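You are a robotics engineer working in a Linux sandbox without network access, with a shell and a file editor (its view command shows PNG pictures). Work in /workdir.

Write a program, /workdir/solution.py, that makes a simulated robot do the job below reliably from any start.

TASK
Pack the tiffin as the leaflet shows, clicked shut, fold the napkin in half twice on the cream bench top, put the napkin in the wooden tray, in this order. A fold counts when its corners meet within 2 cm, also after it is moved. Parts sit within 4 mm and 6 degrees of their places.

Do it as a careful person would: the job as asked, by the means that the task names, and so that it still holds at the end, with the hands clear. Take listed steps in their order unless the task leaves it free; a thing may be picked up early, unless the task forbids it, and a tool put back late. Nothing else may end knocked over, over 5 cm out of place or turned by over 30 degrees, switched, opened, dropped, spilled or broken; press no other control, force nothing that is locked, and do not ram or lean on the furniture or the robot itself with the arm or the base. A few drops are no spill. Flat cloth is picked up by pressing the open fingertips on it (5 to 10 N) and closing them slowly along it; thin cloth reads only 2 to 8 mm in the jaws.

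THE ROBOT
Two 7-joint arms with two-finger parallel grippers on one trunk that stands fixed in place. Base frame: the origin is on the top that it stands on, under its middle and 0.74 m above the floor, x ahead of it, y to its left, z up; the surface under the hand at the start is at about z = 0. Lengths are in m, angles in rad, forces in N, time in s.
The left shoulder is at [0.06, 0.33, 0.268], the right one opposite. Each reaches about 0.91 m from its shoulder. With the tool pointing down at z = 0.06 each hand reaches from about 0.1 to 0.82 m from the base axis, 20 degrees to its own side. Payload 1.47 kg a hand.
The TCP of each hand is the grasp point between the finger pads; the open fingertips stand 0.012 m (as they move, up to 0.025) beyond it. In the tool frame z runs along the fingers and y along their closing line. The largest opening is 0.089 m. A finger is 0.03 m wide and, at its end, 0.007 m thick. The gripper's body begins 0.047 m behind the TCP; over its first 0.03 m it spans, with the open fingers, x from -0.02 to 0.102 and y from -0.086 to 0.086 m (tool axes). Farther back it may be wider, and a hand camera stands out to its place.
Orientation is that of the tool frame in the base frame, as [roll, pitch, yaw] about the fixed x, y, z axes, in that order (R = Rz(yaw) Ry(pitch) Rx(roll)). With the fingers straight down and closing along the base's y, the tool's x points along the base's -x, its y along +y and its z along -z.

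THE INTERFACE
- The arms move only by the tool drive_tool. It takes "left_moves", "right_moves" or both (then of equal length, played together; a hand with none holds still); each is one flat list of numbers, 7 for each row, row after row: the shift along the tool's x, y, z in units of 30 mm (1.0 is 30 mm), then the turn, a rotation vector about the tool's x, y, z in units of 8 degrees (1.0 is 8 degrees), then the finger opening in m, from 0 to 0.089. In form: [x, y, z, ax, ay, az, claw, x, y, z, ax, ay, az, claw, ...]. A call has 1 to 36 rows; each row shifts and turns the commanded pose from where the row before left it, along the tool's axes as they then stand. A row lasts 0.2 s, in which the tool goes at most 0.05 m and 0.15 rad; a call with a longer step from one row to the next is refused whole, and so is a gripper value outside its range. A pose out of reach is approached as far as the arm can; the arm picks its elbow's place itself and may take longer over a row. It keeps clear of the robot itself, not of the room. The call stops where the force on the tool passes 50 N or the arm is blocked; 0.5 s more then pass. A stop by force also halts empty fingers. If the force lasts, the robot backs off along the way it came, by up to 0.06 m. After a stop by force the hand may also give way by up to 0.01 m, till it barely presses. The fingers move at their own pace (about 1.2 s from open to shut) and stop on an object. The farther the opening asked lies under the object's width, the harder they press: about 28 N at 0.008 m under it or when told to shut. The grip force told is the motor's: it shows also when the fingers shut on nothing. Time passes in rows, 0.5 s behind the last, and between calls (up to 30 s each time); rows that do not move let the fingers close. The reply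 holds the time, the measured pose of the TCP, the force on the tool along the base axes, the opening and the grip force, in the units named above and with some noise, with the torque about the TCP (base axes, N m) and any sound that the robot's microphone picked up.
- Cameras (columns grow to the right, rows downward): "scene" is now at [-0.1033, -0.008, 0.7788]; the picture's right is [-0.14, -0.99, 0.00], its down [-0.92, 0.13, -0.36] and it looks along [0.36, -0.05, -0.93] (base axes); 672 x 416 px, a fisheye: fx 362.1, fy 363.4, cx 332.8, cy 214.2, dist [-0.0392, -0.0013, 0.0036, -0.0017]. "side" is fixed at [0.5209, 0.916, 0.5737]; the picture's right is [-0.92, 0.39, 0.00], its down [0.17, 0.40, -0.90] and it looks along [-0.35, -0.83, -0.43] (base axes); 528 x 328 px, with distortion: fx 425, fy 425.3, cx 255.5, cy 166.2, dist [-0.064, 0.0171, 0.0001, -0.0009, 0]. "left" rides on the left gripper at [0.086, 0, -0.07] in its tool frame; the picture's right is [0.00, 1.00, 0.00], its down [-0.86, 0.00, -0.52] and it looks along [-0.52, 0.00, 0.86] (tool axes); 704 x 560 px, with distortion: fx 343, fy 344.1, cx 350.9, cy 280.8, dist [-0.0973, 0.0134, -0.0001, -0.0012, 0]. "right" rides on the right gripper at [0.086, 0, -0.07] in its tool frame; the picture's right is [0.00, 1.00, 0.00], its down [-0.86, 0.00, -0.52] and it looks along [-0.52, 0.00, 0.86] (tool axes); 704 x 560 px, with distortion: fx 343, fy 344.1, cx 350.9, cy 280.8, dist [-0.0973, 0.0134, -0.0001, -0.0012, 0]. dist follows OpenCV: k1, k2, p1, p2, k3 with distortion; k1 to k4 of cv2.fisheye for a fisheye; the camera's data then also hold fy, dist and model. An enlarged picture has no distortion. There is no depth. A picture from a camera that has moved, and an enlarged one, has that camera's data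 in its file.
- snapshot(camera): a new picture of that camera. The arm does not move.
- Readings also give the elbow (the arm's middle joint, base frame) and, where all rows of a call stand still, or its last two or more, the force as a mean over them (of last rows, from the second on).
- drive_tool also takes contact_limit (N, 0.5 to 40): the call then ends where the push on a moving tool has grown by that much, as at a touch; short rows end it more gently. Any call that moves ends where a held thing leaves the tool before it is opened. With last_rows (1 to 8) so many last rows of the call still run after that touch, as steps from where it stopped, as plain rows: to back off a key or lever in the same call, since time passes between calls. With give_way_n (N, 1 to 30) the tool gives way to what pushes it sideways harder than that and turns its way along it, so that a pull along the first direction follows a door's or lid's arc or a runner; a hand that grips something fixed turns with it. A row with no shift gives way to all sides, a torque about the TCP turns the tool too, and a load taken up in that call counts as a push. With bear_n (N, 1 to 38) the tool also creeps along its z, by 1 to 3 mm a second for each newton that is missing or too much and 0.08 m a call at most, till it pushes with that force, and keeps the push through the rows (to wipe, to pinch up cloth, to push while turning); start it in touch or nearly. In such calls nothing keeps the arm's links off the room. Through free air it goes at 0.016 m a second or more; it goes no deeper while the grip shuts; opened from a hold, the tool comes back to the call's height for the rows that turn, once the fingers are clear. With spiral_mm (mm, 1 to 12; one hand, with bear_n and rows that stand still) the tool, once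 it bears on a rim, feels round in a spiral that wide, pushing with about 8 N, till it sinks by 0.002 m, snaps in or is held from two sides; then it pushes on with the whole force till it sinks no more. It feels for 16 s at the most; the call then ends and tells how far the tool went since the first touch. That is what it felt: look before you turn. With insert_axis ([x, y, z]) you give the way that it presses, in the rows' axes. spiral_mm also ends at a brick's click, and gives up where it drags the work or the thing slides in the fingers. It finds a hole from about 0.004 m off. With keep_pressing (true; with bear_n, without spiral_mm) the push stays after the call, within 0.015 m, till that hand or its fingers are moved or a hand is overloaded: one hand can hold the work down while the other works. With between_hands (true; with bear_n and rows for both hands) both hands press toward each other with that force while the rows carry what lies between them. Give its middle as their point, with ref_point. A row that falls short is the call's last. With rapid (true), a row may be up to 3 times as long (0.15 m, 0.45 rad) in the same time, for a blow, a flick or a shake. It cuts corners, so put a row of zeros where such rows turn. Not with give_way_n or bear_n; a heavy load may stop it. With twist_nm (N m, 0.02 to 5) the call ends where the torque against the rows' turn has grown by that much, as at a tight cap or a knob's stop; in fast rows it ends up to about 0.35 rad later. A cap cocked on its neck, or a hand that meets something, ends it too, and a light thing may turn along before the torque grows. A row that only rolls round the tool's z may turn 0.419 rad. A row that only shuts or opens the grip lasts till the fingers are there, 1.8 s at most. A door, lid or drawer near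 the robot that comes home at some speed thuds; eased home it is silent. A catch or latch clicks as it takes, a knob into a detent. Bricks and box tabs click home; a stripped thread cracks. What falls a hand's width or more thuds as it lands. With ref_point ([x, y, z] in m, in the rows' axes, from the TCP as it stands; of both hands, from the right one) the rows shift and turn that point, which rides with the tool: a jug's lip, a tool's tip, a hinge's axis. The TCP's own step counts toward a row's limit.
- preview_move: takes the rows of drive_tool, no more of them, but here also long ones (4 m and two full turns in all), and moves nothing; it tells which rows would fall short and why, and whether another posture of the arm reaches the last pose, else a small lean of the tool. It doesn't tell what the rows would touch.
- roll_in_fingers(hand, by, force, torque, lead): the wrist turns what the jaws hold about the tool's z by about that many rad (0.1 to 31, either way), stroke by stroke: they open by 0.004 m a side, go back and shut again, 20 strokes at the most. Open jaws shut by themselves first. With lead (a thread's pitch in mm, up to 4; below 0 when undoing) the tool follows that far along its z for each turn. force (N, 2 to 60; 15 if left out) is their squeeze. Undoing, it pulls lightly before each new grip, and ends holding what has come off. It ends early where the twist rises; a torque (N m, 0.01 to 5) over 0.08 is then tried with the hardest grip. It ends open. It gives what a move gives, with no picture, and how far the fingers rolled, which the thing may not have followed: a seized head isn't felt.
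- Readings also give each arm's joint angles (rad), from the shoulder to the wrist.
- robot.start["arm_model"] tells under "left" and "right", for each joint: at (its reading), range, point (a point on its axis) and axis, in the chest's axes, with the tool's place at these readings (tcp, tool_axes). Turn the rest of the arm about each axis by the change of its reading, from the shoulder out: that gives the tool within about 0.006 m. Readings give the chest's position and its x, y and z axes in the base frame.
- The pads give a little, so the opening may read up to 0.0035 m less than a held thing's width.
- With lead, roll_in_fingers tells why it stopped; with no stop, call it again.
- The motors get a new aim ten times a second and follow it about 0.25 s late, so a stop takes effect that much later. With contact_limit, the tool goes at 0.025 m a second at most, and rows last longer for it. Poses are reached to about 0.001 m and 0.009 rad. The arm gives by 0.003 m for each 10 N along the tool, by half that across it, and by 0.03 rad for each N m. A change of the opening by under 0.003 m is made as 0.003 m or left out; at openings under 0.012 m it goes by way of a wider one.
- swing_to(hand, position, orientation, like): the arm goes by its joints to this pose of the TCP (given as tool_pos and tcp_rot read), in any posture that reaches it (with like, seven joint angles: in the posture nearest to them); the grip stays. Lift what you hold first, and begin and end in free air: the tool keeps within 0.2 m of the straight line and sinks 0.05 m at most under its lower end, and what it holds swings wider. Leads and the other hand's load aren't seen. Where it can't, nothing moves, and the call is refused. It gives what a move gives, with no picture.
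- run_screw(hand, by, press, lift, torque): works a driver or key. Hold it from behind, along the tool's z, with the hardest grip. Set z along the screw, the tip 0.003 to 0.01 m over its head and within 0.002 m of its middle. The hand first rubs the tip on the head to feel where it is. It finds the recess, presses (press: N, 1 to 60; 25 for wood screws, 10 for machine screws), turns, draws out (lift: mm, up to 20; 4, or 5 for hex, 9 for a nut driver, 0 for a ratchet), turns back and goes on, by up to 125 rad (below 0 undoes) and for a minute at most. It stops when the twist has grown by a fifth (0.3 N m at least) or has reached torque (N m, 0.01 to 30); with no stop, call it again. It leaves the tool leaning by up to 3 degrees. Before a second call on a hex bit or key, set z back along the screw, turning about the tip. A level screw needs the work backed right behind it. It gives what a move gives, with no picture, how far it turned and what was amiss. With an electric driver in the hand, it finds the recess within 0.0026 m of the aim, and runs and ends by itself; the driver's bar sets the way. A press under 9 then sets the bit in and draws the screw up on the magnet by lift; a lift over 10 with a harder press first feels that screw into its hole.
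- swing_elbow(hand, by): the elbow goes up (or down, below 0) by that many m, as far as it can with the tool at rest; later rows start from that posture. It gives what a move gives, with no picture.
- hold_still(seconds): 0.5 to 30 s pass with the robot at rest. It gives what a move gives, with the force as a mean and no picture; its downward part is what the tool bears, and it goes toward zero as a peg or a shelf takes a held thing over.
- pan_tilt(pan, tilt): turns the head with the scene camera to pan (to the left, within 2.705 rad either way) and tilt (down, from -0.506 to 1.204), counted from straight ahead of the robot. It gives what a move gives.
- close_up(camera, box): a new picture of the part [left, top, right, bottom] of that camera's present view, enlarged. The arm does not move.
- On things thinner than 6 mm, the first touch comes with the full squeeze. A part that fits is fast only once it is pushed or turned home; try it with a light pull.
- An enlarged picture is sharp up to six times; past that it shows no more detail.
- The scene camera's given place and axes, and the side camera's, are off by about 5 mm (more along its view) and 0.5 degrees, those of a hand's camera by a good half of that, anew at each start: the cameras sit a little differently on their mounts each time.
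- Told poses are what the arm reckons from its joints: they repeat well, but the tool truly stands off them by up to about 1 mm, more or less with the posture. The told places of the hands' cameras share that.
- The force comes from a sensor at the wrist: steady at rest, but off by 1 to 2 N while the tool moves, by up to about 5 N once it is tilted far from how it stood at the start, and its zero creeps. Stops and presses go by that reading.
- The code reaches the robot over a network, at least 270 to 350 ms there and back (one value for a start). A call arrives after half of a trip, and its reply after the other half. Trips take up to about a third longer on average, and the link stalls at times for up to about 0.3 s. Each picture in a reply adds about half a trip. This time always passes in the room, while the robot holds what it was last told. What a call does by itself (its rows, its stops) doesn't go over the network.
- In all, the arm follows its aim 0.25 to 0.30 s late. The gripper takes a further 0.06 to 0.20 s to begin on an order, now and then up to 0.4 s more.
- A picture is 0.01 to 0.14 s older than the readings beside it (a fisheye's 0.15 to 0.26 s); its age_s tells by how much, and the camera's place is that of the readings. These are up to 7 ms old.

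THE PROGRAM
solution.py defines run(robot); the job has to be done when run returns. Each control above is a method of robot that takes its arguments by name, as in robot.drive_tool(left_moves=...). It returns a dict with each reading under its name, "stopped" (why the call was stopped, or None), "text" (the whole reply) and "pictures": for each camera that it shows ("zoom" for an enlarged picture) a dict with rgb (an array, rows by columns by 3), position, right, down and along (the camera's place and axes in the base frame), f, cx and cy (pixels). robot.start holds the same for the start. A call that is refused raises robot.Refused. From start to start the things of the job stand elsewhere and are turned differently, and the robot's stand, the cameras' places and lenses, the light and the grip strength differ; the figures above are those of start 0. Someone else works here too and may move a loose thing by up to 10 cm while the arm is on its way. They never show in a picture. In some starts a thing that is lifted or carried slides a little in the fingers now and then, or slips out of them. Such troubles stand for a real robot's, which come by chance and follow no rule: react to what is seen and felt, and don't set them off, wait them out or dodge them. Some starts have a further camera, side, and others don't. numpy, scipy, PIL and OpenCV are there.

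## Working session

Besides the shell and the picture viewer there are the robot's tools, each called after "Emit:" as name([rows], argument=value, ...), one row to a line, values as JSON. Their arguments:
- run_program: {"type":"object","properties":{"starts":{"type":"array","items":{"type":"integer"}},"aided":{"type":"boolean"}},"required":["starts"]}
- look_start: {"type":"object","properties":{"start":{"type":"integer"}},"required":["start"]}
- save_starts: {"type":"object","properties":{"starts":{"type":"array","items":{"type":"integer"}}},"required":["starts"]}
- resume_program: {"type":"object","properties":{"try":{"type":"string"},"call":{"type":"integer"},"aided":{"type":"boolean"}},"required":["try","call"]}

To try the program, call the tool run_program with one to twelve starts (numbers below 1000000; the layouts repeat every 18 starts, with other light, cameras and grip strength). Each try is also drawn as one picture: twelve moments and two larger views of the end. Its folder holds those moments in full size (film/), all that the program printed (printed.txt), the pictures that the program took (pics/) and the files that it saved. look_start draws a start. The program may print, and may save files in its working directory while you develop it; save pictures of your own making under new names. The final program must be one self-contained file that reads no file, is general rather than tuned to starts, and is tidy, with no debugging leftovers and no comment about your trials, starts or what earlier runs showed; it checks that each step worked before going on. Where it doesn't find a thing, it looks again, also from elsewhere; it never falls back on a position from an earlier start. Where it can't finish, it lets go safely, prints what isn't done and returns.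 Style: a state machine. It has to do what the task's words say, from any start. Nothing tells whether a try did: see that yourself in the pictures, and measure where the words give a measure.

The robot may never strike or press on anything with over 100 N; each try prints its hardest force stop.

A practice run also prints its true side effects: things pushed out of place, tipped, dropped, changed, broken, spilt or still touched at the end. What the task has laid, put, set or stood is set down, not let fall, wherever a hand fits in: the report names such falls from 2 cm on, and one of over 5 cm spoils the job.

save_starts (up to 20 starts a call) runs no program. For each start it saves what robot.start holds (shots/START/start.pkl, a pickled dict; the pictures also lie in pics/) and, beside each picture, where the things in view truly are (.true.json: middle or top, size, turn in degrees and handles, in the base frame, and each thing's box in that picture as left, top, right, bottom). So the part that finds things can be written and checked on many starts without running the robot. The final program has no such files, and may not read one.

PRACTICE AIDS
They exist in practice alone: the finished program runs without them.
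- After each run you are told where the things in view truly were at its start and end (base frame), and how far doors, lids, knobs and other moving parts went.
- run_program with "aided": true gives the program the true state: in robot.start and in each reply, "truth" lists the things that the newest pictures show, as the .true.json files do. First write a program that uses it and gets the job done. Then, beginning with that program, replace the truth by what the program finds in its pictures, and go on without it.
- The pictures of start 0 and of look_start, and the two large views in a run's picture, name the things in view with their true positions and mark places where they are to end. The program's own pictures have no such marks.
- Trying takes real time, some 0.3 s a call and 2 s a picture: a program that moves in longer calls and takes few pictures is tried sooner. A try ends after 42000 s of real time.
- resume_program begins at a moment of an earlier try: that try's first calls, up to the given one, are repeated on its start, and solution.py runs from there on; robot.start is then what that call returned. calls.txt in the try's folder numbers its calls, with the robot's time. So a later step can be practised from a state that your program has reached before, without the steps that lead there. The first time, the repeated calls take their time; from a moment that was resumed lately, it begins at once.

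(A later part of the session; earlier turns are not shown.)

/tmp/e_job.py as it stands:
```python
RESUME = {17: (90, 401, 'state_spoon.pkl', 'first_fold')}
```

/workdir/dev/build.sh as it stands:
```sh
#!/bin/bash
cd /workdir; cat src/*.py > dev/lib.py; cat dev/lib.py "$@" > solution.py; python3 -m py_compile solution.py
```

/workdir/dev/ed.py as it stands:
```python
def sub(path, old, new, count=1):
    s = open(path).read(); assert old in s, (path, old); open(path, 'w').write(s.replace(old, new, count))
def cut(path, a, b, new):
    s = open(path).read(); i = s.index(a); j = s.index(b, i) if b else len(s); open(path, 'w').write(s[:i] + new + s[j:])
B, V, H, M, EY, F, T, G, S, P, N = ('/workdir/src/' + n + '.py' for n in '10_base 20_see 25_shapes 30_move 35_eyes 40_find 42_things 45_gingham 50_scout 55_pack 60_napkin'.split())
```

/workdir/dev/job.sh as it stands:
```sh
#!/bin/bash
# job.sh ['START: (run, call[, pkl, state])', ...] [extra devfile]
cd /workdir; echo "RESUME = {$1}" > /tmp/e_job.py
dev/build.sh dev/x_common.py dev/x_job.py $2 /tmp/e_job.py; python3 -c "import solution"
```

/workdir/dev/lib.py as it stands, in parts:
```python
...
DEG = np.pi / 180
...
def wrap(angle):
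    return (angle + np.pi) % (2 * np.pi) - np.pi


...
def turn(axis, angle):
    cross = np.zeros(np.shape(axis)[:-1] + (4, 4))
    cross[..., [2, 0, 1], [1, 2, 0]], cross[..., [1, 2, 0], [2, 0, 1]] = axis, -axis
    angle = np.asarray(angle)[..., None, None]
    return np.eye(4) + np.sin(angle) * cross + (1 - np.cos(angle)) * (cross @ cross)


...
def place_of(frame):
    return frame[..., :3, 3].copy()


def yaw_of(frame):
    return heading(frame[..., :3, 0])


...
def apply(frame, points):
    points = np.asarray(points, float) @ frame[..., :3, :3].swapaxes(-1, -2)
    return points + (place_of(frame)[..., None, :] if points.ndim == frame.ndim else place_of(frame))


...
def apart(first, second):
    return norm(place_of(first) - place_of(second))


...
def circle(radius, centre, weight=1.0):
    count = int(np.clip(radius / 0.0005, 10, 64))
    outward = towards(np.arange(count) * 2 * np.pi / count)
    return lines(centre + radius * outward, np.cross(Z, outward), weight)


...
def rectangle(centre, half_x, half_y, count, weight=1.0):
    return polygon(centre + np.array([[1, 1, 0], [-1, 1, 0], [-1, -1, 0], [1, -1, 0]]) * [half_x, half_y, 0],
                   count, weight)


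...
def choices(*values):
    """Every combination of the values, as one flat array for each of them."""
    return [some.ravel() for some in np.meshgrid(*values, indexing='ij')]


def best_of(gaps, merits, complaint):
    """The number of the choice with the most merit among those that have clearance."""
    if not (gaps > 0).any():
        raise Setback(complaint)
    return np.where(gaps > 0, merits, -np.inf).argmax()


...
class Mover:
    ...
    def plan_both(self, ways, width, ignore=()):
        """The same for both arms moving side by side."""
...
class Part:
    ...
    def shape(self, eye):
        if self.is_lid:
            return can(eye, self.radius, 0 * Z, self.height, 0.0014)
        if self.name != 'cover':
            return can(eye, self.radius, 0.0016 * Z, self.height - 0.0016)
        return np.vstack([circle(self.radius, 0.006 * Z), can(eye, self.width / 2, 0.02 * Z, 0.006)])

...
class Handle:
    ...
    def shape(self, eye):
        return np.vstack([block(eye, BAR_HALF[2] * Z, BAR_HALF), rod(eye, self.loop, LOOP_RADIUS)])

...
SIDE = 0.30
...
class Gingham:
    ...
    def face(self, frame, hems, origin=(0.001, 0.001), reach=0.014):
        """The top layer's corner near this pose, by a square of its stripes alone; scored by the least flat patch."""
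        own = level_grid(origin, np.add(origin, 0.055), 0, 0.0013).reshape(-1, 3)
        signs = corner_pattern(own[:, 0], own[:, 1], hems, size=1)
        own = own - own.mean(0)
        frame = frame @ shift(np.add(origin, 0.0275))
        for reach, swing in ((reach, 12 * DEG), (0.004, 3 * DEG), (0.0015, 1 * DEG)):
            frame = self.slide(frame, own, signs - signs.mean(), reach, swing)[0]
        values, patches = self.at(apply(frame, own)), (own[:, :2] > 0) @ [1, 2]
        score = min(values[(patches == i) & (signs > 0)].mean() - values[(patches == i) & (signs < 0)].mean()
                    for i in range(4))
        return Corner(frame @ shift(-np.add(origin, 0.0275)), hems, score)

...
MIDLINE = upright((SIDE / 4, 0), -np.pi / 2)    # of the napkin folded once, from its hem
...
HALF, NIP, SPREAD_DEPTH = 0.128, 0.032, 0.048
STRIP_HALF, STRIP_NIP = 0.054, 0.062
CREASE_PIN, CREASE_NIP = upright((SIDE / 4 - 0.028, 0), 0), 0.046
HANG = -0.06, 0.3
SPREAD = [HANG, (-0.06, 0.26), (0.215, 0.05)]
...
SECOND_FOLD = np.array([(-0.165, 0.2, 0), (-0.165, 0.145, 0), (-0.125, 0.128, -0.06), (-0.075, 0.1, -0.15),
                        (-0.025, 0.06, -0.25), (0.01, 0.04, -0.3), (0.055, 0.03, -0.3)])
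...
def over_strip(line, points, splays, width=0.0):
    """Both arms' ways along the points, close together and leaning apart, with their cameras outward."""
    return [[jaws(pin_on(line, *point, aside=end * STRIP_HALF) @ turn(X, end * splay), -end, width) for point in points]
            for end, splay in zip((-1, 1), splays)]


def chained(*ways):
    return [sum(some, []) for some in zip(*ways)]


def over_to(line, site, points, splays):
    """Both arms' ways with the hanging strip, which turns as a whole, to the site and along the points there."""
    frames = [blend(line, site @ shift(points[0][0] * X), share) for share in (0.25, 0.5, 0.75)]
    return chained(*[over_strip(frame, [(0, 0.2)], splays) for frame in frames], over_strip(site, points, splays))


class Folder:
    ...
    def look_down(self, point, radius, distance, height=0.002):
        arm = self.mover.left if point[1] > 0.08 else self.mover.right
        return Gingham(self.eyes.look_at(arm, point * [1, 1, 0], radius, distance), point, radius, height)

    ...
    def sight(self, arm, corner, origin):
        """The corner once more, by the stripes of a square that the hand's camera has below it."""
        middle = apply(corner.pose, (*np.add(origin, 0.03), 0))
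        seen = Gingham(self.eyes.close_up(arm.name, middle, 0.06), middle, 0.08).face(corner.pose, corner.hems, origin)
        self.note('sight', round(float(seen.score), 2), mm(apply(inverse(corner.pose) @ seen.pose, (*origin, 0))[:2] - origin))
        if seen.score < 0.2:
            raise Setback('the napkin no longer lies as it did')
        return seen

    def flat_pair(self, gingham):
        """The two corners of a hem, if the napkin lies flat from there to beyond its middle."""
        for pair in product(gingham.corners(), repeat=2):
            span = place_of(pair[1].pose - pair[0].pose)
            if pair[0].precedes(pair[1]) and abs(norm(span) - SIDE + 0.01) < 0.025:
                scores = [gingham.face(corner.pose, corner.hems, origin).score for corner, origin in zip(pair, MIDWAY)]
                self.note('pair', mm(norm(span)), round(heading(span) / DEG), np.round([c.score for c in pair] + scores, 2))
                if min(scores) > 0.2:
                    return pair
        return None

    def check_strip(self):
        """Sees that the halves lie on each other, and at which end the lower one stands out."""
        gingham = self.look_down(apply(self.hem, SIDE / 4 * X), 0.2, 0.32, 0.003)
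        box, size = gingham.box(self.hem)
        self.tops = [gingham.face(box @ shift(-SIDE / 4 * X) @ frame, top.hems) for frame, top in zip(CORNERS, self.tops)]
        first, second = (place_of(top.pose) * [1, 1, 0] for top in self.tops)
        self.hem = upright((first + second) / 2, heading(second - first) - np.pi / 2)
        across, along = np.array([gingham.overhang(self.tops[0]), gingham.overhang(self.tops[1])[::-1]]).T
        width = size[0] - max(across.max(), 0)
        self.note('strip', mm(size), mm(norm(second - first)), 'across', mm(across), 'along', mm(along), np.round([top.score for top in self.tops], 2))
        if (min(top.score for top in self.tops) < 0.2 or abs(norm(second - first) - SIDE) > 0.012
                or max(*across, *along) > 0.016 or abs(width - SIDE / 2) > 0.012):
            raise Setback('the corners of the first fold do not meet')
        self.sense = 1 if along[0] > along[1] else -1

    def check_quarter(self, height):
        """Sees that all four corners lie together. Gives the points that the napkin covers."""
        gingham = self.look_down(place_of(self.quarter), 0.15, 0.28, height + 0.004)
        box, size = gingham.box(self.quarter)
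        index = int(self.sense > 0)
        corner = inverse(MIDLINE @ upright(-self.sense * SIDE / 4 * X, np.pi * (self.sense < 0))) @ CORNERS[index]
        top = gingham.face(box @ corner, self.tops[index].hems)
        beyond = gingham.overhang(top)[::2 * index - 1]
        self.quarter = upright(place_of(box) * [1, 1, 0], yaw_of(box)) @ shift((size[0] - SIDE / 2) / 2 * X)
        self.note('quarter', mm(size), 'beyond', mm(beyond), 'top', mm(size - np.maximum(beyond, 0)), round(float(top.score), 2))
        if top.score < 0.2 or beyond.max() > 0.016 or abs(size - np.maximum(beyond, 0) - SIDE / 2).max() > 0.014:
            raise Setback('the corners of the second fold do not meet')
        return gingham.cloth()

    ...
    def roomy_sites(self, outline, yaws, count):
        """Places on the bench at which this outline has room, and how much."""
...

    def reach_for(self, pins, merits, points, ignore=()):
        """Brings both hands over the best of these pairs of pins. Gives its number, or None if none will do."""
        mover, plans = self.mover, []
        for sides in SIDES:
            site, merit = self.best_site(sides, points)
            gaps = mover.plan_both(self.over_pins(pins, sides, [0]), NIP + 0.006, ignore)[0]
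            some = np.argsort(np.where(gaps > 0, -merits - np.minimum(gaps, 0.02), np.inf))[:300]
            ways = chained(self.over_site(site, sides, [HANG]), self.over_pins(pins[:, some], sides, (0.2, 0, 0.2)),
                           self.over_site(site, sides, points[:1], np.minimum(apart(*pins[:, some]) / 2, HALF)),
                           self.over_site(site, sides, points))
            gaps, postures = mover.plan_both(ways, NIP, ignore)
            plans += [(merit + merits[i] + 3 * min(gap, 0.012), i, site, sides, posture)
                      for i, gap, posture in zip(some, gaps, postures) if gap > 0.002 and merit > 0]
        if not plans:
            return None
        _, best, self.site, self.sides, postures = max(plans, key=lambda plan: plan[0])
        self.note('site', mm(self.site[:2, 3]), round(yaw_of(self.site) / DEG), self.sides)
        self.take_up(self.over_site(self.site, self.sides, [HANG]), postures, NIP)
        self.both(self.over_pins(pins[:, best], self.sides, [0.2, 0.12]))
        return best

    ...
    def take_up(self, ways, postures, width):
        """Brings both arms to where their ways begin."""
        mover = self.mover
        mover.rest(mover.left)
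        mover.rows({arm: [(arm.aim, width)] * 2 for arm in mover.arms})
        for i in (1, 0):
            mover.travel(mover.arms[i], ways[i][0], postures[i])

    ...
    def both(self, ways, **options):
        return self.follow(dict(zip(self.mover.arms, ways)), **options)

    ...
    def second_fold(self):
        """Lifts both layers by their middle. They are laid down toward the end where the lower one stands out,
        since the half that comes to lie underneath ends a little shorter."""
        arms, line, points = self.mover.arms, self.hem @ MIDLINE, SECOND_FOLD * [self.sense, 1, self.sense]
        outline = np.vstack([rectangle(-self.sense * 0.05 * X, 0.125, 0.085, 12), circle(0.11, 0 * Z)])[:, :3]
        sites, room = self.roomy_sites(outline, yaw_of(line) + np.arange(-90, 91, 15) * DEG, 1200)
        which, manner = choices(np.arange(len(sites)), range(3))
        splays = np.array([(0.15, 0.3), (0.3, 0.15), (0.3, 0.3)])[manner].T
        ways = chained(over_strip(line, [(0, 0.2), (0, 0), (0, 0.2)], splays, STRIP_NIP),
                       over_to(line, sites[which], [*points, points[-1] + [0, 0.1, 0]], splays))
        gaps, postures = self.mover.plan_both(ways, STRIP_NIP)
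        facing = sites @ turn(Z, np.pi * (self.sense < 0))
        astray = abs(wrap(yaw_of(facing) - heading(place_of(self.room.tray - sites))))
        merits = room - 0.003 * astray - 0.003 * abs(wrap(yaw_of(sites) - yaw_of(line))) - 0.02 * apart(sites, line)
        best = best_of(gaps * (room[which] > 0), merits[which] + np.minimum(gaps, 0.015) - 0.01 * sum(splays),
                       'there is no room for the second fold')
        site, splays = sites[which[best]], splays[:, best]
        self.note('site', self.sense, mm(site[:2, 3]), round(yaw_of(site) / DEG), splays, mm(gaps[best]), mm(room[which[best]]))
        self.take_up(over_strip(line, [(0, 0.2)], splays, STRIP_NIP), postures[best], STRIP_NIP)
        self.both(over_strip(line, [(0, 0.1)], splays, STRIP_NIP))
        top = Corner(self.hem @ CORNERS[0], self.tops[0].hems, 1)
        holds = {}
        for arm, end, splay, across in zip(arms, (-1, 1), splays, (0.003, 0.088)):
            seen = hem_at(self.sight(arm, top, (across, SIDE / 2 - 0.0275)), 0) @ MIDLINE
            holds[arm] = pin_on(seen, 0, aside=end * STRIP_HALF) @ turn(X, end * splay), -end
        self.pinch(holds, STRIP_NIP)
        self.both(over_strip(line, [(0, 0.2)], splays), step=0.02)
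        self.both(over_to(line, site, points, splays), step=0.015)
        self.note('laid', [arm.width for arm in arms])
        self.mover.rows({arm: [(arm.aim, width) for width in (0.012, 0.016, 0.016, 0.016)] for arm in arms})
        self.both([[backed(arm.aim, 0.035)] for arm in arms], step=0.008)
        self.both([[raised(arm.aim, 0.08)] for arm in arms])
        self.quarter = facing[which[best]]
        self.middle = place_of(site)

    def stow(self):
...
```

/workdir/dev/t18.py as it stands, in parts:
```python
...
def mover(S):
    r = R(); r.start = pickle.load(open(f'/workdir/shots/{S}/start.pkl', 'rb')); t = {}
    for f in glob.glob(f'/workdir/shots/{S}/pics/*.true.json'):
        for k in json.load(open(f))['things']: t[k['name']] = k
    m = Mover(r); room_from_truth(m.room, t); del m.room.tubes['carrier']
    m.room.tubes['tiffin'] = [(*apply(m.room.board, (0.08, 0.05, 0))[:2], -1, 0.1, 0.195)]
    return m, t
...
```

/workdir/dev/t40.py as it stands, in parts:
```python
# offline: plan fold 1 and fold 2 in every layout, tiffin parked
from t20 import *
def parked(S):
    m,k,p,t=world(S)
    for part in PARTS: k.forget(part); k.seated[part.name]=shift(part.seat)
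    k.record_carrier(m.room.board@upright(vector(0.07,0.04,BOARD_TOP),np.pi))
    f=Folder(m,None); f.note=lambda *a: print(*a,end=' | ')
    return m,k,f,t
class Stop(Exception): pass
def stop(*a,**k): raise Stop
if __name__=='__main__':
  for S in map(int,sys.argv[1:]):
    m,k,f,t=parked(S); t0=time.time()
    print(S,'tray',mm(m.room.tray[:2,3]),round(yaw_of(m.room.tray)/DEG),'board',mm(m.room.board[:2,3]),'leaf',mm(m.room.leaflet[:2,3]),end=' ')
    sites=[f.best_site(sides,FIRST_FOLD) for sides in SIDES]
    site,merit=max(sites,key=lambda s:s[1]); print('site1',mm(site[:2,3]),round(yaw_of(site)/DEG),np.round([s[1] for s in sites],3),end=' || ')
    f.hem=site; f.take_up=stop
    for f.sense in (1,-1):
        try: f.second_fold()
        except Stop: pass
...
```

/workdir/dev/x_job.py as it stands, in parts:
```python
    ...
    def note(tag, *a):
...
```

```bash
cd /workdir; PYTHONPATH=dev python3 - <<'EOF'
from ed import *
cut(N,"        arms, line, points = self.mover.arms, self.hem @ MIDLINE, SECOND_FOLD","        self.both(over_strip(line, [(0, 0.1)], splays, STRIP_NIP))",
"""        arms, line, points = self.mover.arms, self.hem @ MIDLINE, SECOND_FOLD * [self.sense, 1, self.sense]
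        site, splays, postures = self.strip_site(line, points)
        self.take_up(over_strip(line, [(0, 0.2)], splays, STRIP_NIP), postures, STRIP_NIP)
""")
sub(N,"""        self.quarter = facing[which[best]]
        self.middle = place_of(site)
""","""        self.middle, self.quarter = place_of(site), site @ turn(Z, np.pi * (self.sense < 0))
""")
sub(N,"""    def reach_for(self, pins""","""    def strip_site(self, line, points):
        \"\"\"Where to lay the strip along these points, how far each hand leans, and the postures to begin in.\"\"\"
        outline = np.vstack([rectangle(-self.sense * 0.04 * X, 0.12, 0.08, 12), circle(0.1, 0 * Z)])[:, :3]
        sites, room = self.roomy_sites(outline, yaw_of(line) + np.arange(-45, 46, 7.5) * DEG, 2500)
        which, manner = choices(np.flatnonzero(room > 0), range(len(SPLAYS)))
        sites, splays = sites[which], SPLAYS[:, manner % SPLAYS.shape[1]]
        merits = room[which] - 0.003 * abs(wrap(yaw_of(sites) - yaw_of(line))) - 0.02 * apart(sites, line) - 0.01 * sum(splays)
        gaps = self.mover.plan_both(over_strip(sites, points[[1, -1]], splays), 0.016)[0]
        some = np.argsort(np.where(gaps > 0, -merits - np.minimum(gaps, 0.015), 1))[:500]
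        ways = chained(over_strip(line, [(0, 0.2), (0, 0), (0, 0.2)], splays[:, some], STRIP_NIP),
                       over_to(line, sites[some], [*points, points[-1] + [0, 0.1, 0]], splays[:, some]))
        gaps, postures = self.mover.plan_both(ways, STRIP_NIP)
        best = best_of(gaps, merits[some] + np.minimum(gaps, 0.015), 'there is no room for the second fold')
        self.note('site', self.sense, mm(sites[some[best], :2, 3]), round(yaw_of(sites[some[best]]) / DEG), splays[:, some[best]], mm(gaps[best]), mm(room[which[some[best]]]))
        return sites[some[best]], splays[:, some[best]], postures[best]

    def reach_for(self, pins""".replace("range(len(SPLAYS))","range(4)").replace("SPLAYS[:, manner % SPLAYS.shape[1]]","SPLAYS[manner].T").replace("range(4)","range(len(SPLAYS))"))
sub(N,"STRIP_HALF, STRIP_NIP = 0.054, 0.062\n","STRIP_HALF, STRIP_NIP = 0.054, 0.062\nSPLAYS = np.array([(0.15, 0.3), (0.3, 0.15), (0.2, 0.2), (0.3, 0.3)])\n")
sub(N,"self.look_down(apply(self.hem, SIDE / 4 * X), 0.2, 0.32, 0.003)","self.look_down(apply(self.hem, SIDE / 4 * X), 0.2, 0.41, 0.003)")
sub(N,"self.look_down(place_of(self.quarter), 0.15, 0.28, height + 0.004)","self.look_down(place_of(self.quarter), 0.15, 0.33, height + 0.004)")
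sub(N,"if seen.score < 0.2:","if seen.score < 0.45:")
sub(N,"if min(scores) > 0.2:","if min(scores) > 0.45:")
sub(N,"for top in self.tops) < 0.2 or","for top in self.tops) < 0.4 or")
EOF
dev/build.sh; cd dev; (python3 t40.py 0 2 6 3 > /tmp/a.txt & python3 t40.py 8 14 17 15 > /tmp/b.txt; wait); cat /tmp/a.txt /tmp/b.txt | cut -d'|' -f3-
```

```text
 site 1 [275, -80] -180 [0.3 0.3] 14 20 | site -1 [275, -80] -180 [0.3  0.15] 15 20 | 63s
 site 1 [305, 8] -172 [0.15 0.3 ] 16 20 | site -1 [365, 98] -180 [0.3  0.15] 18 20 | 56s
 site 1 [290, -76] -180 [0.3 0.3] 14 20 | site -1 [320, -106] -180 [0.3  0.15] 18 20 | 60s
 site 1 [290, 10] -172 [0.15 0.3 ] 13 20 | site -1 [350, 115] -180 [0.3  0.15] 15 20 | 55s
 site 1 [290, 11] -172 [0.15 0.3 ] 12 20 | site -1 [335, 146] -158 [0.3  0.15] 16 20 | 54s
 site 1 [305, -5] -172 [0.15 0.3 ] 18 20 | site -1 [350, 70] 165 [0.3  0.15] 16 20 | 58s
 site 1 [260, 97] 170 [0.2 0.2] 10 20 | site -1 [335, 97] 170 [0.2 0.2] 6 20 | 44s
 site 1 [290, 51] -142 [0.15 0.3 ] 16 20 | site -1 [350, 141] 173 [0.15 0.3 ] 15 20 | 50s
```

```bash
cd /workdir; dev/job.sh
```

```text
(no output)
```

Emit:
run_program(starts=[0,1,2,3,6,7,10,17], aided=true)

```text
start 0: the program ran to its end; ended at 603 s after 168 calls; force stops 0; side effects: none; picture: runs/096_start0/film.png
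truly, at the start (base frame, m): tiffin carrier middle [0.337, -0.1, 0.077], turned -47.0 degrees; yellow tin middle [0.459, 0.267, 0.029], turned -85.0 degrees; green tin middle [0.467, 0.115, 0.029], turned -90.0 degrees; red tin middle [0.35, 0.235, 0.029], turned -90.0 degrees; pickle pot middle [0.26, 0.272, 0.022], turned -90.0 degrees; steel cover middle [0.35, 0.115, 0.022], turned -90.0 degrees; tiffin spoon middle [0.209, 0.27, 0.066], turned -90.0 degrees; salt pot middle [0.26, 0.208, 0.027], turned -90.0 degrees; pickle lid middle [0.26, 0.145, 0.016], turned 90.0 degrees; carrying handle middle [0.113, 0.155, 0.007], turned -118.0 degrees; salt lid middle [0.26, 0.077, 0.016], turned 90.0 degrees; napkin middle [0.356, -0.279, 0.014], its own corners [[0.338, -0.331, 0.001], [0.257, -0.278, 0.03], [0.316, -0.133, 0.001], [0.498, -0.3, 0.0]], 40% lying open; cream bench top top [0.332, -0.175, 0.0], turned 90.0 degrees; napkin tray top [0.311, -0.555, 0.005], turned -101.0 degrees; leaflet middle [0.589, -0.278, 0.133], turned -95.0 degrees; yellow chopping board middle [0.352, 0.175, 0.023], turned -90.0 degrees
truly, at the end (base frame, m): tiffin carrier middle [0.337, -0.1, 0.077], turned -47.0 degrees; yellow tin middle [0.459, 0.267, 0.029], turned -85.0 degrees; green tin middle [0.467, 0.115, 0.029], turned -90.0 degrees; red tin middle [0.35, 0.235, 0.029], turned -90.0 degrees; pickle pot middle [0.26, 0.272, 0.022], turned -90.0 degrees; steel cover middle [0.35, 0.115, 0.022], turned -90.0 degrees; tiffin spoon middle [0.209, 0.27, 0.066], turned -90.0 degrees; salt pot middle [0.26, 0.208, 0.027], turned -90.0 degrees; pickle lid middle [0.26, 0.145, 0.016], turned 90.0 degrees; carrying handle middle [0.113, 0.155, 0.007], turned -118.0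 degrees; salt lid middle [0.26, 0.077, 0.016], turned 90.0 degrees; napkin middle [0.25, -0.262, 0.008], its own corners [[0.129, -0.369, 0.012], [0.188, -0.16, 0.017], [0.356, -0.147, 0.001], [0.3, -0.416, 0.006]], 57% lying open; cream bench top top [0.332, -0.175, 0.0], turned 90.0 degrees; napkin tray top [0.311, -0.555, 0.005], turned -101.0 degrees
uncover: the fingers closed on no cloth
uncover: the fingers closed on no cloth
uncover: the fingers closed on no cloth
uncover: the hands find no room to take the napkin
uncover: the hands find no room to take the napkin
uncover: the hands find no room to take the napkin
uncover: the hands find no room to take the napkin
uncover: the hands find no room to take the napkin
uncover: the hands find no room to take the napkin
uncover: the hands find no room to take the napkin
Not done: packing the tiffin, folding the napkin, putting the napkin in the tray

start 1: the program ran to its end; ended at 2098 s after 754 calls; force stops 0; side effects: none; picture: runs/096_start1/film.png
truly, at the start (base frame, m): tiffin carrier middle [0.271, 0.029, 0.077], turned -91.0 degrees; yellow tin middle [0.462, 0.327, 0.029], turned -92.0 degrees; green tin middle [0.457, 0.207, 0.029], turned -92.0 degrees; red tin middle [0.345, 0.332, 0.029], turned -92.0 degrees; pickle pot middle [0.257, 0.372, 0.022], turned -92.0 degrees; steel cover middle [0.336, 0.185, 0.022], turned 90.0 degrees; tiffin spoon middle [0.206, 0.372, 0.066], turned -92.0 degrees; salt pot middle [0.254, 0.308, 0.027], turned -92.0 degrees; pickle lid middle [0.251, 0.245, 0.016], turned 88.0 degrees; carrying handle middle [0.156, 0.197, 0.014], turned 128.0 degrees; salt lid middle [0.249, 0.177, 0.016], turned 88.0 degrees; napkin middle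 [0.356, -0.18, 0.014], its own corners [[0.338, -0.231, 0.001], [0.256, -0.178, 0.03], [0.315, -0.033, 0.001], [0.505, -0.216, 0.003]], 41% lying open; cream bench top top [0.332, -0.075, 0.0], turned 90.0 degrees; napkin tray top [0.317, -0.454, 0.005], turned -84.0 degrees; leaflet middle [0.603, -0.175, 0.133], turned -87.0 degrees; yellow chopping board middle [0.345, 0.272, 0.023], turned -92.0 degrees
truly, at the end (base frame, m): tiffin carrier middle [0.407, 0.331, 0.086], turned 177.0 degrees; yellow tin middle [0.418, 0.308, 0.034], turned 175.0 degrees; green tin middle [0.416, 0.309, 0.07], turned 176.0 degrees; red tin middle [0.416, 0.308, 0.106], turned 174.0 degrees; pickle pot middle [0.416, 0.309, 0.103], turned -170.0 degrees; steel cover middle [0.416, 0.309, 0.135], turned -3.0 degrees; tiffin spoon middle [0.347, 0.308, 0.067], turned -93.0 degrees; salt pot middle [0.42, 0.387, 0.031], turned 40.0 degrees; pickle lid middle [0.416, 0.309, 0.112], turned -5.0 degrees; carrying handle middle [0.417, 0.308, 0.173], turned -2.0 degrees; salt lid middle [0.42, 0.387, 0.046], turned -20.0 degrees; napkin middle [0.268, -0.164, 0.01], its own corners [[0.411, -0.126, 0.001], [0.376, -0.104, 0.02], [0.202, -0.091, 0.001], [0.156, -0.139, 0.001]], 33% lying open; cream bench top top [0.332, -0.075, 0.0], turned 90.0 degrees; napkin tray top [0.317, -0.454, 0.005], turned -84.0 degrees
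check_tray: the corners of the second fold do not meet
first_fold: the napkin does not come to lie flat
first_fold: the napkin does not come to lie flat
first_fold: the napkin does not come to lie flat
first_fold: the napkin does not come to lie flat
first_fold: the napkin does not come to lie flat
first_fold: the napkin does not come to lie flat
first_fold: the napkin does not come to lie flat
Not done: folding the napkin, putting the napkin in the tray

start 2: the program ran to its end; ended at 1366 s after 570 calls; force stops 0; side effects: none; picture: runs/096_start2/film.png
truly, at the start (base frame, m): tiffin carrier middle [0.328, 0.181, 0.077], turned -31.0 degrees; yellow tin middle [0.467, 0.535, 0.029], turned -90.0 degrees; green tin middle [0.467, 0.415, 0.029], turned -90.0 degrees; red tin middle [0.35, 0.535, 0.029], turned -90.0 degrees; pickle pot middle [0.26, 0.572, 0.022], turned -90.0 degrees; steel cover middle [0.35, 0.415, 0.022], turned -90.0 degrees; tiffin spoon middle [0.209, 0.57, 0.066], turned -90.0 degrees; salt pot middle [0.26, 0.508, 0.027], turned -90.0 degrees; pickle lid middle [0.26, 0.445, 0.016], turned 90.0 degrees; carrying handle middle [0.17, 0.498, 0.015], turned 160.0 degrees; salt lid middle [0.26, 0.377, 0.016], turned 90.0 degrees; napkin middle [0.355, 0.018, 0.015], its own corners [[0.338, -0.031, 0.001], [0.257, 0.022, 0.03], [0.317, 0.166, 0.009], [0.483, -0.006, 0.001]], 41% lying open; cream bench top top [0.332, 0.125, 0.0], turned 90.0 degrees; napkin tray top [0.319, -0.227, 0.005], turned -88.0 degrees; leaflet middle [0.598, 0.008, 0.133], turned -87.0 degrees; red tape gun middle [0.241, 0.939, 0.029], turned 10.0 degrees
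truly, at the end (base frame, m): tiffin carrier middle [0.412, 0.535, 0.086], turned -180.0 degrees; yellow tin middle [0.424, 0.512, 0.034], turned 122.0 degrees; green tin middle [0.423, 0.512, 0.07], turned 124.0 degrees; red tin middle [0.423, 0.513, 0.106], turned 121.0 degrees; pickle pot middle [0.424, 0.512, 0.103], turned 121.0 degrees; steel cover middle [0.423, 0.513, 0.135], turned 120.0 degrees; tiffin spoon middle [0.354, 0.514, 0.066], turned -90.0 degrees; salt pot middle [0.424, 0.591, 0.031], turned 103.0 degrees; pickle lid middle [0.424, 0.512, 0.112], turned -60.0 degrees; carrying handle middle [0.423, 0.514, 0.173], turned 0.0 degrees; salt lid middle [0.424, 0.591, 0.046], turned -105.0 degrees; napkin middle [0.321, -0.223, 0.009], its own corners [[0.236, -0.157, 0.006], [0.242, -0.162, 0.006], [0.258, -0.147, 0.006], [0.276, -0.173, 0.009]], 26% lying open; cream bench top top [0.332, 0.125, 0.0], turned 90.0 degrees; napkin tray top [0.319, -0.227, 0.005], turned -88.0 degrees
check_tray: the corners of the second fold do not meet
Done.

start 3: the program ran to its end; ended at 982 s after 486 calls; force stops 1, the hardest at 98 N; side effects: none; picture: runs/096_start3/film.png
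truly, at the start (base frame, m): tiffin carrier middle [0.334, 0.198, 0.077], turned -71.0 degrees; yellow tin middle [0.467, 0.535, 0.029], turned -90.0 degrees; green tin middle [0.467, 0.415, 0.029], turned -90.0 degrees; red tin middle [0.35, 0.535, 0.029], turned -90.0 degrees; pickle pot middle [0.26, 0.572, 0.022], turned -90.0 degrees; steel cover middle [0.35, 0.415, 0.022], turned -90.0 degrees; tiffin spoon middle [0.209, 0.57, 0.066], turned -90.0 degrees; salt pot middle [0.26, 0.508, 0.027], turned -90.0 degrees; pickle lid middle [0.26, 0.445, 0.016], turned 90.0 degrees; carrying handle middle [0.138, 0.514, 0.007], turned -94.0 degrees; salt lid middle [0.26, 0.377, 0.016], turned 90.0 degrees; napkin middle [0.355, 0.02, 0.015], its own corners [[0.338, -0.031, 0.001], [0.256, 0.022, 0.03], [0.313, 0.161, 0.019], [0.499, -0.002, 0.0]], 39% lying open; cream bench top top [0.332, 0.125, 0.0], turned 90.0 degrees; napkin tray top [0.329, -0.225, 0.005], turned -90.0 degrees; leaflet middle [0.591, 0.012, 0.133], turned -92.0 degrees; red tape gun middle [0.241, 0.939, 0.029], turned 10.0 degrees
truly, at the end (base frame, m): tiffin carrier middle [0.412, 0.535, 0.086], turned 180.0 degrees; yellow tin middle [0.423, 0.511, 0.034], turned 165.0 degrees; green tin middle [0.422, 0.511, 0.07], turned 125.0 degrees; red tin middle [0.423, 0.512, 0.106], turned 171.0 degrees; pickle pot middle [0.424, 0.512, 0.103], turned -166.0 degrees; steel cover middle [0.423, 0.513, 0.135], turned 169.0 degrees; tiffin spoon middle [0.296, 0.719, 0.066], turned -112.0 degrees; salt pot middle [0.423, 0.591, 0.031], turned 104.0 degrees; pickle lid middle [0.424, 0.512, 0.112], turned -16.0 degrees; carrying handle middle [0.423, 0.513, 0.173], turned 179.0 degrees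; salt lid middle [0.423, 0.591, 0.046], turned -97.0 degrees; napkin middle [0.306, -0.045, 0.008], its own corners [[0.444, 0.102, 0.002], [0.148, 0.075, 0.002], [0.165, -0.091, 0.002], [0.466, -0.112, 0.02]], 74% lying open; cream bench top top [0.332, 0.125, 0.0], turned 90.0 degrees; napkin tray top [0.329, -0.225, 0.005], turned -90.0 degrees
pack: the green tin does not sit in its place
pack: the spoon is no longer where it was
pack: the spoon is not to be seen
pack: the spoon is not to be seen
pack: the spoon is not to be seen
pack: the spoon is not to be seen
pack: the spoon is not to be seen
pack: the spoon is not to be seen
Not done: packing the tiffin, folding the napkin, putting the napkin in the tray

start 6: the program ran to its end; ended at 1122 s after 497 calls; force stops 0; side effects: none; picture: runs/096_start6/film.png
truly, at the start (base frame, m): tiffin carrier middle [0.325, -0.078, 0.077], turned 115.0 degrees; yellow tin middle [0.459, 0.233, 0.029], turned -90.0 degrees; green tin middle [0.458, 0.113, 0.029], turned -90.0 degrees; red tin middle [0.342, 0.266, 0.029], turned 176.0 degrees; pickle pot middle [0.252, 0.271, 0.022], turned -90.0 degrees; steel cover middle [0.341, 0.114, 0.022], turned -90.0 degrees; tiffin spoon middle [0.201, 0.27, 0.066], turned -90.0 degrees; salt pot middle [0.224, 0.213, 0.027], turned 171.0 degrees; pickle lid middle [0.252, 0.144, 0.016], turned 90.0 degrees; carrying handle middle [0.146, 0.168, 0.007], turned 102.0 degrees; salt lid middle [0.251, 0.076, 0.016], turned 90.0 degrees; napkin middle [0.355, -0.281, 0.014], its own corners [[0.338, -0.331, 0.001], [0.257, -0.277, 0.03], [0.315, -0.147, 0.022], [0.478, -0.305, 0.001]], 39% lying open; cream bench top top [0.332, -0.175, 0.0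], turned 90.0 degrees; napkin tray top [0.26, -0.611, 0.005], turned -93.0 degrees; yellow chopping board middle [0.344, 0.174, 0.023], turned -90.0 degrees; leaflet middle [0.577, -0.263, 0.133], turned -92.0 degrees
truly, at the end (base frame, m): tiffin carrier middle [0.405, 0.235, 0.086], turned 180.0 degrees; yellow tin middle [0.416, 0.212, 0.034], turned -30.0 degrees; green tin middle [0.416, 0.213, 0.07], turned -29.0 degrees; red tin middle [0.416, 0.214, 0.106], turned -124.0 degrees; pickle pot middle [0.416, 0.213, 0.102], turned 29.0 degrees; steel cover middle [0.416, 0.212, 0.135], turned -31.0 degrees; tiffin spoon middle [0.346, 0.213, 0.066], turned -90.0 degrees; salt pot middle [0.416, 0.291, 0.031], turned -115.0 degrees; pickle lid middle [0.416, 0.213, 0.112], turned 149.0 degrees; carrying handle middle [0.415, 0.213, 0.173], turned 180.0 degrees; salt lid middle [0.416, 0.291, 0.046], turned 149.0 degrees; napkin middle [0.275, -0.606, 0.008], its own corners [[0.366, -0.557, 0.006], [0.359, -0.546, 0.009], [0.363, -0.556, 0.009], [0.364, -0.567, 0.006]], 26% lying open; cream bench top top [0.332, -0.175, 0.0], turned 90.0 degrees; napkin tray top [0.26, -0.611, 0.005], turned -93.0 degrees
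uncover: the hands find no room to take the napkin
uncover: the hands find no room to take the napkin
uncover: the hands find no room to take the napkin
uncover: the hands find no room to take the napkin
uncover: the hands find no room to take the napkin
Done.

start 7: the program ran to its end; ended at 628 s after 300 calls; force stops 0; side effects: none; picture: runs/096_start7/film.png
truly, at the start (base frame, m): tiffin carrier middle [0.37, 0.217, 0.077], turned 174.0 degrees; yellow tin middle [0.467, 0.535, 0.029], turned -90.0 degrees; green tin middle [0.466, 0.392, 0.029], turned 170.0 degrees; red tin middle [0.35, 0.535, 0.029], turned -90.0 degrees; pickle pot middle [0.26, 0.572, 0.022], turned -90.0 degrees; steel cover middle [0.35, 0.415, 0.022], turned -90.0 degrees; tiffin spoon middle [0.209, 0.57, 0.066], turned -90.0 degrees; salt pot middle [0.26, 0.508, 0.027], turned -90.0 degrees; pickle lid middle [0.26, 0.445, 0.016], turned 90.0 degrees; carrying handle middle [0.105, 0.463, 0.007], turned -61.0 degrees; salt lid middle [0.236, 0.345, 0.014], turned 68.0 degrees; napkin middle [0.356, 0.02, 0.014], its own corners [[0.338, -0.031, 0.001], [0.256, 0.022, 0.03], [0.316, 0.167, 0.002], [0.502, -0.007, 0.0]], 41% lying open; cream bench top top [0.332, 0.125, 0.0], turned 90.0 degrees; napkin tray top [0.332, -0.26, 0.005], turned -90.0 degrees; leaflet middle [0.598, 0.063, 0.133], turned -93.0 degrees; red tape gun middle [0.241, 0.939, 0.029], turned 10.0 degrees
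truly, at the end (base frame, m): tiffin carrier middle [0.37, 0.217, 0.077], turned 174.0 degrees; yellow tin middle [0.38, 0.195, 0.025], turned -96.0 degrees; green tin middle [0.379, 0.195, 0.061], turned 163.0 degrees; red tin middle [0.379, 0.194, 0.097], turned -96.0 degrees; pickle pot middle [0.381, 0.193, 0.094], turned -96.0 degrees; steel cover middle [0.35, 0.415, 0.022], turned -90.0 degrees; tiffin spoon middle [0.209, 0.57, 0.066], turned -90.0 degrees; salt pot middle [0.386, 0.273, 0.022], turned -81.0 degrees; pickle lid middle [0.26, 0.445, 0.016], turned 90.0 degrees; carrying handle middle [0.105, 0.463, 0.007], turned -61.0 degrees; salt lid middle [0.236, 0.345, 0.014], turned 68.0 degrees; napkin middle [0.261, -0.076, 0.006], its own corners [[0.402, 0.069, 0.003], [0.106, 0.046, 0.003], [0.111, -0.13, 0.001], [0.41, -0.13, 0.003]], 73% lying open; cream bench top top [0.332, 0.125, 0.0], turned 90.0 degrees; napkin tray top [0.332, -0.26, 0.005], turned -90.0 degrees
pack: the salt lid is no longer where it was
pack: the salt lid is no longer where it was
pack: the salt lid is no longer where it was
pack: the salt lid is no longer where it was
pack: the salt lid is no longer where it was
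pack: the salt lid is no longer where it was
pack: the salt lid is no longer where it was
Not done: packing the tiffin, folding the napkin, putting the napkin in the tray

start 10: the program ran to its end; ended at 2095 s after 835 calls; force stops 1, the hardest at 52 N; side effects: none; picture: runs/096_start10/film.png
truly, at the start (base frame, m): tiffin carrier middle [0.357, 0.013, 0.077], turned -10.0 degrees; yellow tin middle [0.46, 0.382, 0.029], turned 92.0 degrees; green tin middle [0.449, 0.24, 0.029], turned 91.0 degrees; red tin middle [0.348, 0.334, 0.029], turned -89.0 degrees; pickle pot middle [0.258, 0.37, 0.022], turned -89.0 degrees; steel cover middle [0.349, 0.214, 0.022], turned -89.0 degrees; tiffin spoon middle [0.207, 0.368, 0.066], turned -89.0 degrees; salt pot middle [0.258, 0.306, 0.027], turned -89.0 degrees; pickle lid middle [0.259, 0.243, 0.016], turned 91.0 degrees; carrying handle middle [0.129, 0.197, 0.007], turned 31.0 degrees; salt lid middle [0.217, 0.157, 0.016], turned -63.0 degrees; napkin middle [0.356, -0.18, 0.014], its own corners [[0.338, -0.231, 0.001], [0.256, -0.178, 0.03], [0.312, -0.038, 0.012], [0.507, -0.213, 0.0]], 41% lying open; cream bench top top [0.332, -0.075, 0.0], turned 90.0 degrees; napkin tray top [0.308, -0.428, 0.005], turned -84.0 degrees; leaflet middle [0.599, -0.186, 0.133], turned -89.0 degrees; yellow chopping board middle [0.351, 0.274, 0.023], turned -89.0 degrees
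truly, at the end (base frame, m): tiffin carrier middle [0.406, 0.338, 0.086], turned -179.0 degrees; yellow tin middle [0.416, 0.317, 0.034], turned -72.0 degrees; green tin middle [0.416, 0.315, 0.07], turned -71.0 degrees; red tin middle [0.416, 0.314, 0.106], turned 109.0 degrees; pickle pot middle [0.416, 0.315, 0.103], turned 111.0 degrees; steel cover middle [0.415, 0.315, 0.135], turned 109.0 degrees; tiffin spoon middle [0.348, 0.317, 0.066], turned -89.0 degrees; salt pot middle [0.415, 0.396, 0.031], turned 76.0 degrees; pickle lid middle [0.416, 0.315, 0.112], turned -76.0 degrees; carrying handle middle [0.417, 0.316, 0.173], turned 1.0 degrees; salt lid middle [0.415, 0.396, 0.046], turned 118.0 degrees; napkin middle [0.245, -0.099, 0.007], its own corners [[0.401, -0.105, 0.002], [0.297, -0.004, 0.003], [0.106, -0.127, 0.008], [0.131, -0.124, 0.005]], 43% lying open; cream bench top top [0.332, -0.075, 0.0], turned 90.0 degrees; napkin tray top [0.308, -0.428, 0.005], turned -84.0 degrees; yellow chopping board middle [0.351, 0.274, 0.023], turned -89.0 degrees; leaflet middle [0.598, -0.186, 0.133], turned -89.0 degrees
pack: the pickle pot does not sit in its place
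pack: the fingers met something on the way to the pickle pot
pack: the fingers met something on the way to the pickle pot
pack: the fingers met something on the way to the pickle pot
pack: the fingers met something on the way to the pickle pot
check_tray: the corners of the second fold do not meet
check_first_fold: there is no clear way for the arm
check_first_fold: there is no clear way for the arm
first_fold: the fingers closed on no cloth
first_fold: there is no clear way for the arm
first_fold: there is no clear way for the arm
first_fold: there is no clear way for the arm
first_fold: there is no clear way for the arm
first_fold: there is no clear way for the arm
first_fold: there is no clear way for the arm
Not done: folding the napkin, putting the napkin in the tray

start 17: the program ran to its end; ended at 1019 s after 492 calls; force stops 0; side effects: none; picture: runs/096_start17/film.png
truly, at the start (base frame, m): tiffin carrier middle [0.309, 0.25, 0.077], turned -102.0 degrees; yellow tin middle [0.417, 0.585, 0.029], turned -90.0 degrees; green tin middle [0.417, 0.465, 0.029], turned -90.0 degrees; red tin middle [0.307, 0.613, 0.029], turned 103.0 degrees; pickle pot middle [0.21, 0.622, 0.022], turned -90.0 degrees; steel cover middle [0.307, 0.505, 0.022], turned -91.0 degrees; tiffin spoon middle [0.159, 0.62, 0.066], turned -90.0 degrees; salt pot middle [0.206, 0.509, 0.027], turned -4.0 degrees; pickle lid middle [0.295, 0.403, 0.016], turned 152.0 degrees; carrying handle middle [0.098, 0.454, 0.012], turned -44.0 degrees; salt lid middle [0.21, 0.427, 0.016], turned 90.0 degrees; napkin middle [0.306, 0.07, 0.015], its own corners [[0.288, 0.019, 0.001], [0.206, 0.072, 0.03], [0.262, 0.203, 0.031], [0.458, 0.036, 0.003]], 39%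 lying open; cream bench top top [0.282, 0.175, 0.0], turned 90.0 degrees; napkin tray top [0.264, -0.183, 0.005], turned -85.0 degrees; leaflet middle [0.555, 0.062, 0.133], turned -91.0 degrees; wooden tray middle [0.264, -0.183, 0.011], turned -85.0 degrees
truly, at the end (base frame, m): tiffin carrier middle [0.363, 0.586, 0.086], turned 179.0 degrees; yellow tin middle [0.373, 0.563, 0.034], turned -165.0 degrees; green tin middle [0.374, 0.563, 0.07], turned -151.0 degrees; red tin middle [0.374, 0.565, 0.106], turned 29.0 degrees; pickle pot middle [0.375, 0.564, 0.102], turned -166.0 degrees; steel cover middle [0.373, 0.565, 0.135], turned -166.0 degrees; tiffin spoon middle [0.304, 0.562, 0.067], turned -91.0 degrees; salt pot middle [0.375, 0.641, 0.031], turned -124.0 degrees; pickle lid middle [0.375, 0.564, 0.112], turned 76.0 degrees; carrying handle middle [0.373, 0.565, 0.173], turned 0.0 degrees; salt lid middle [0.375, 0.641, 0.046], turned -30.0 degrees; napkin middle [0.274, -0.181, 0.008], its own corners [[0.348, -0.108, 0.006], [0.351, -0.117, 0.008], [0.341, -0.101, 0.008], [0.336, -0.103, 0.007]], 26% lying open; cream bench top top [0.282, 0.175, 0.0], turned 90.0 degrees; napkin tray top [0.264, -0.183, 0.005], turned -85.0 degrees
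survey: the board is not to be seen
Done.
```

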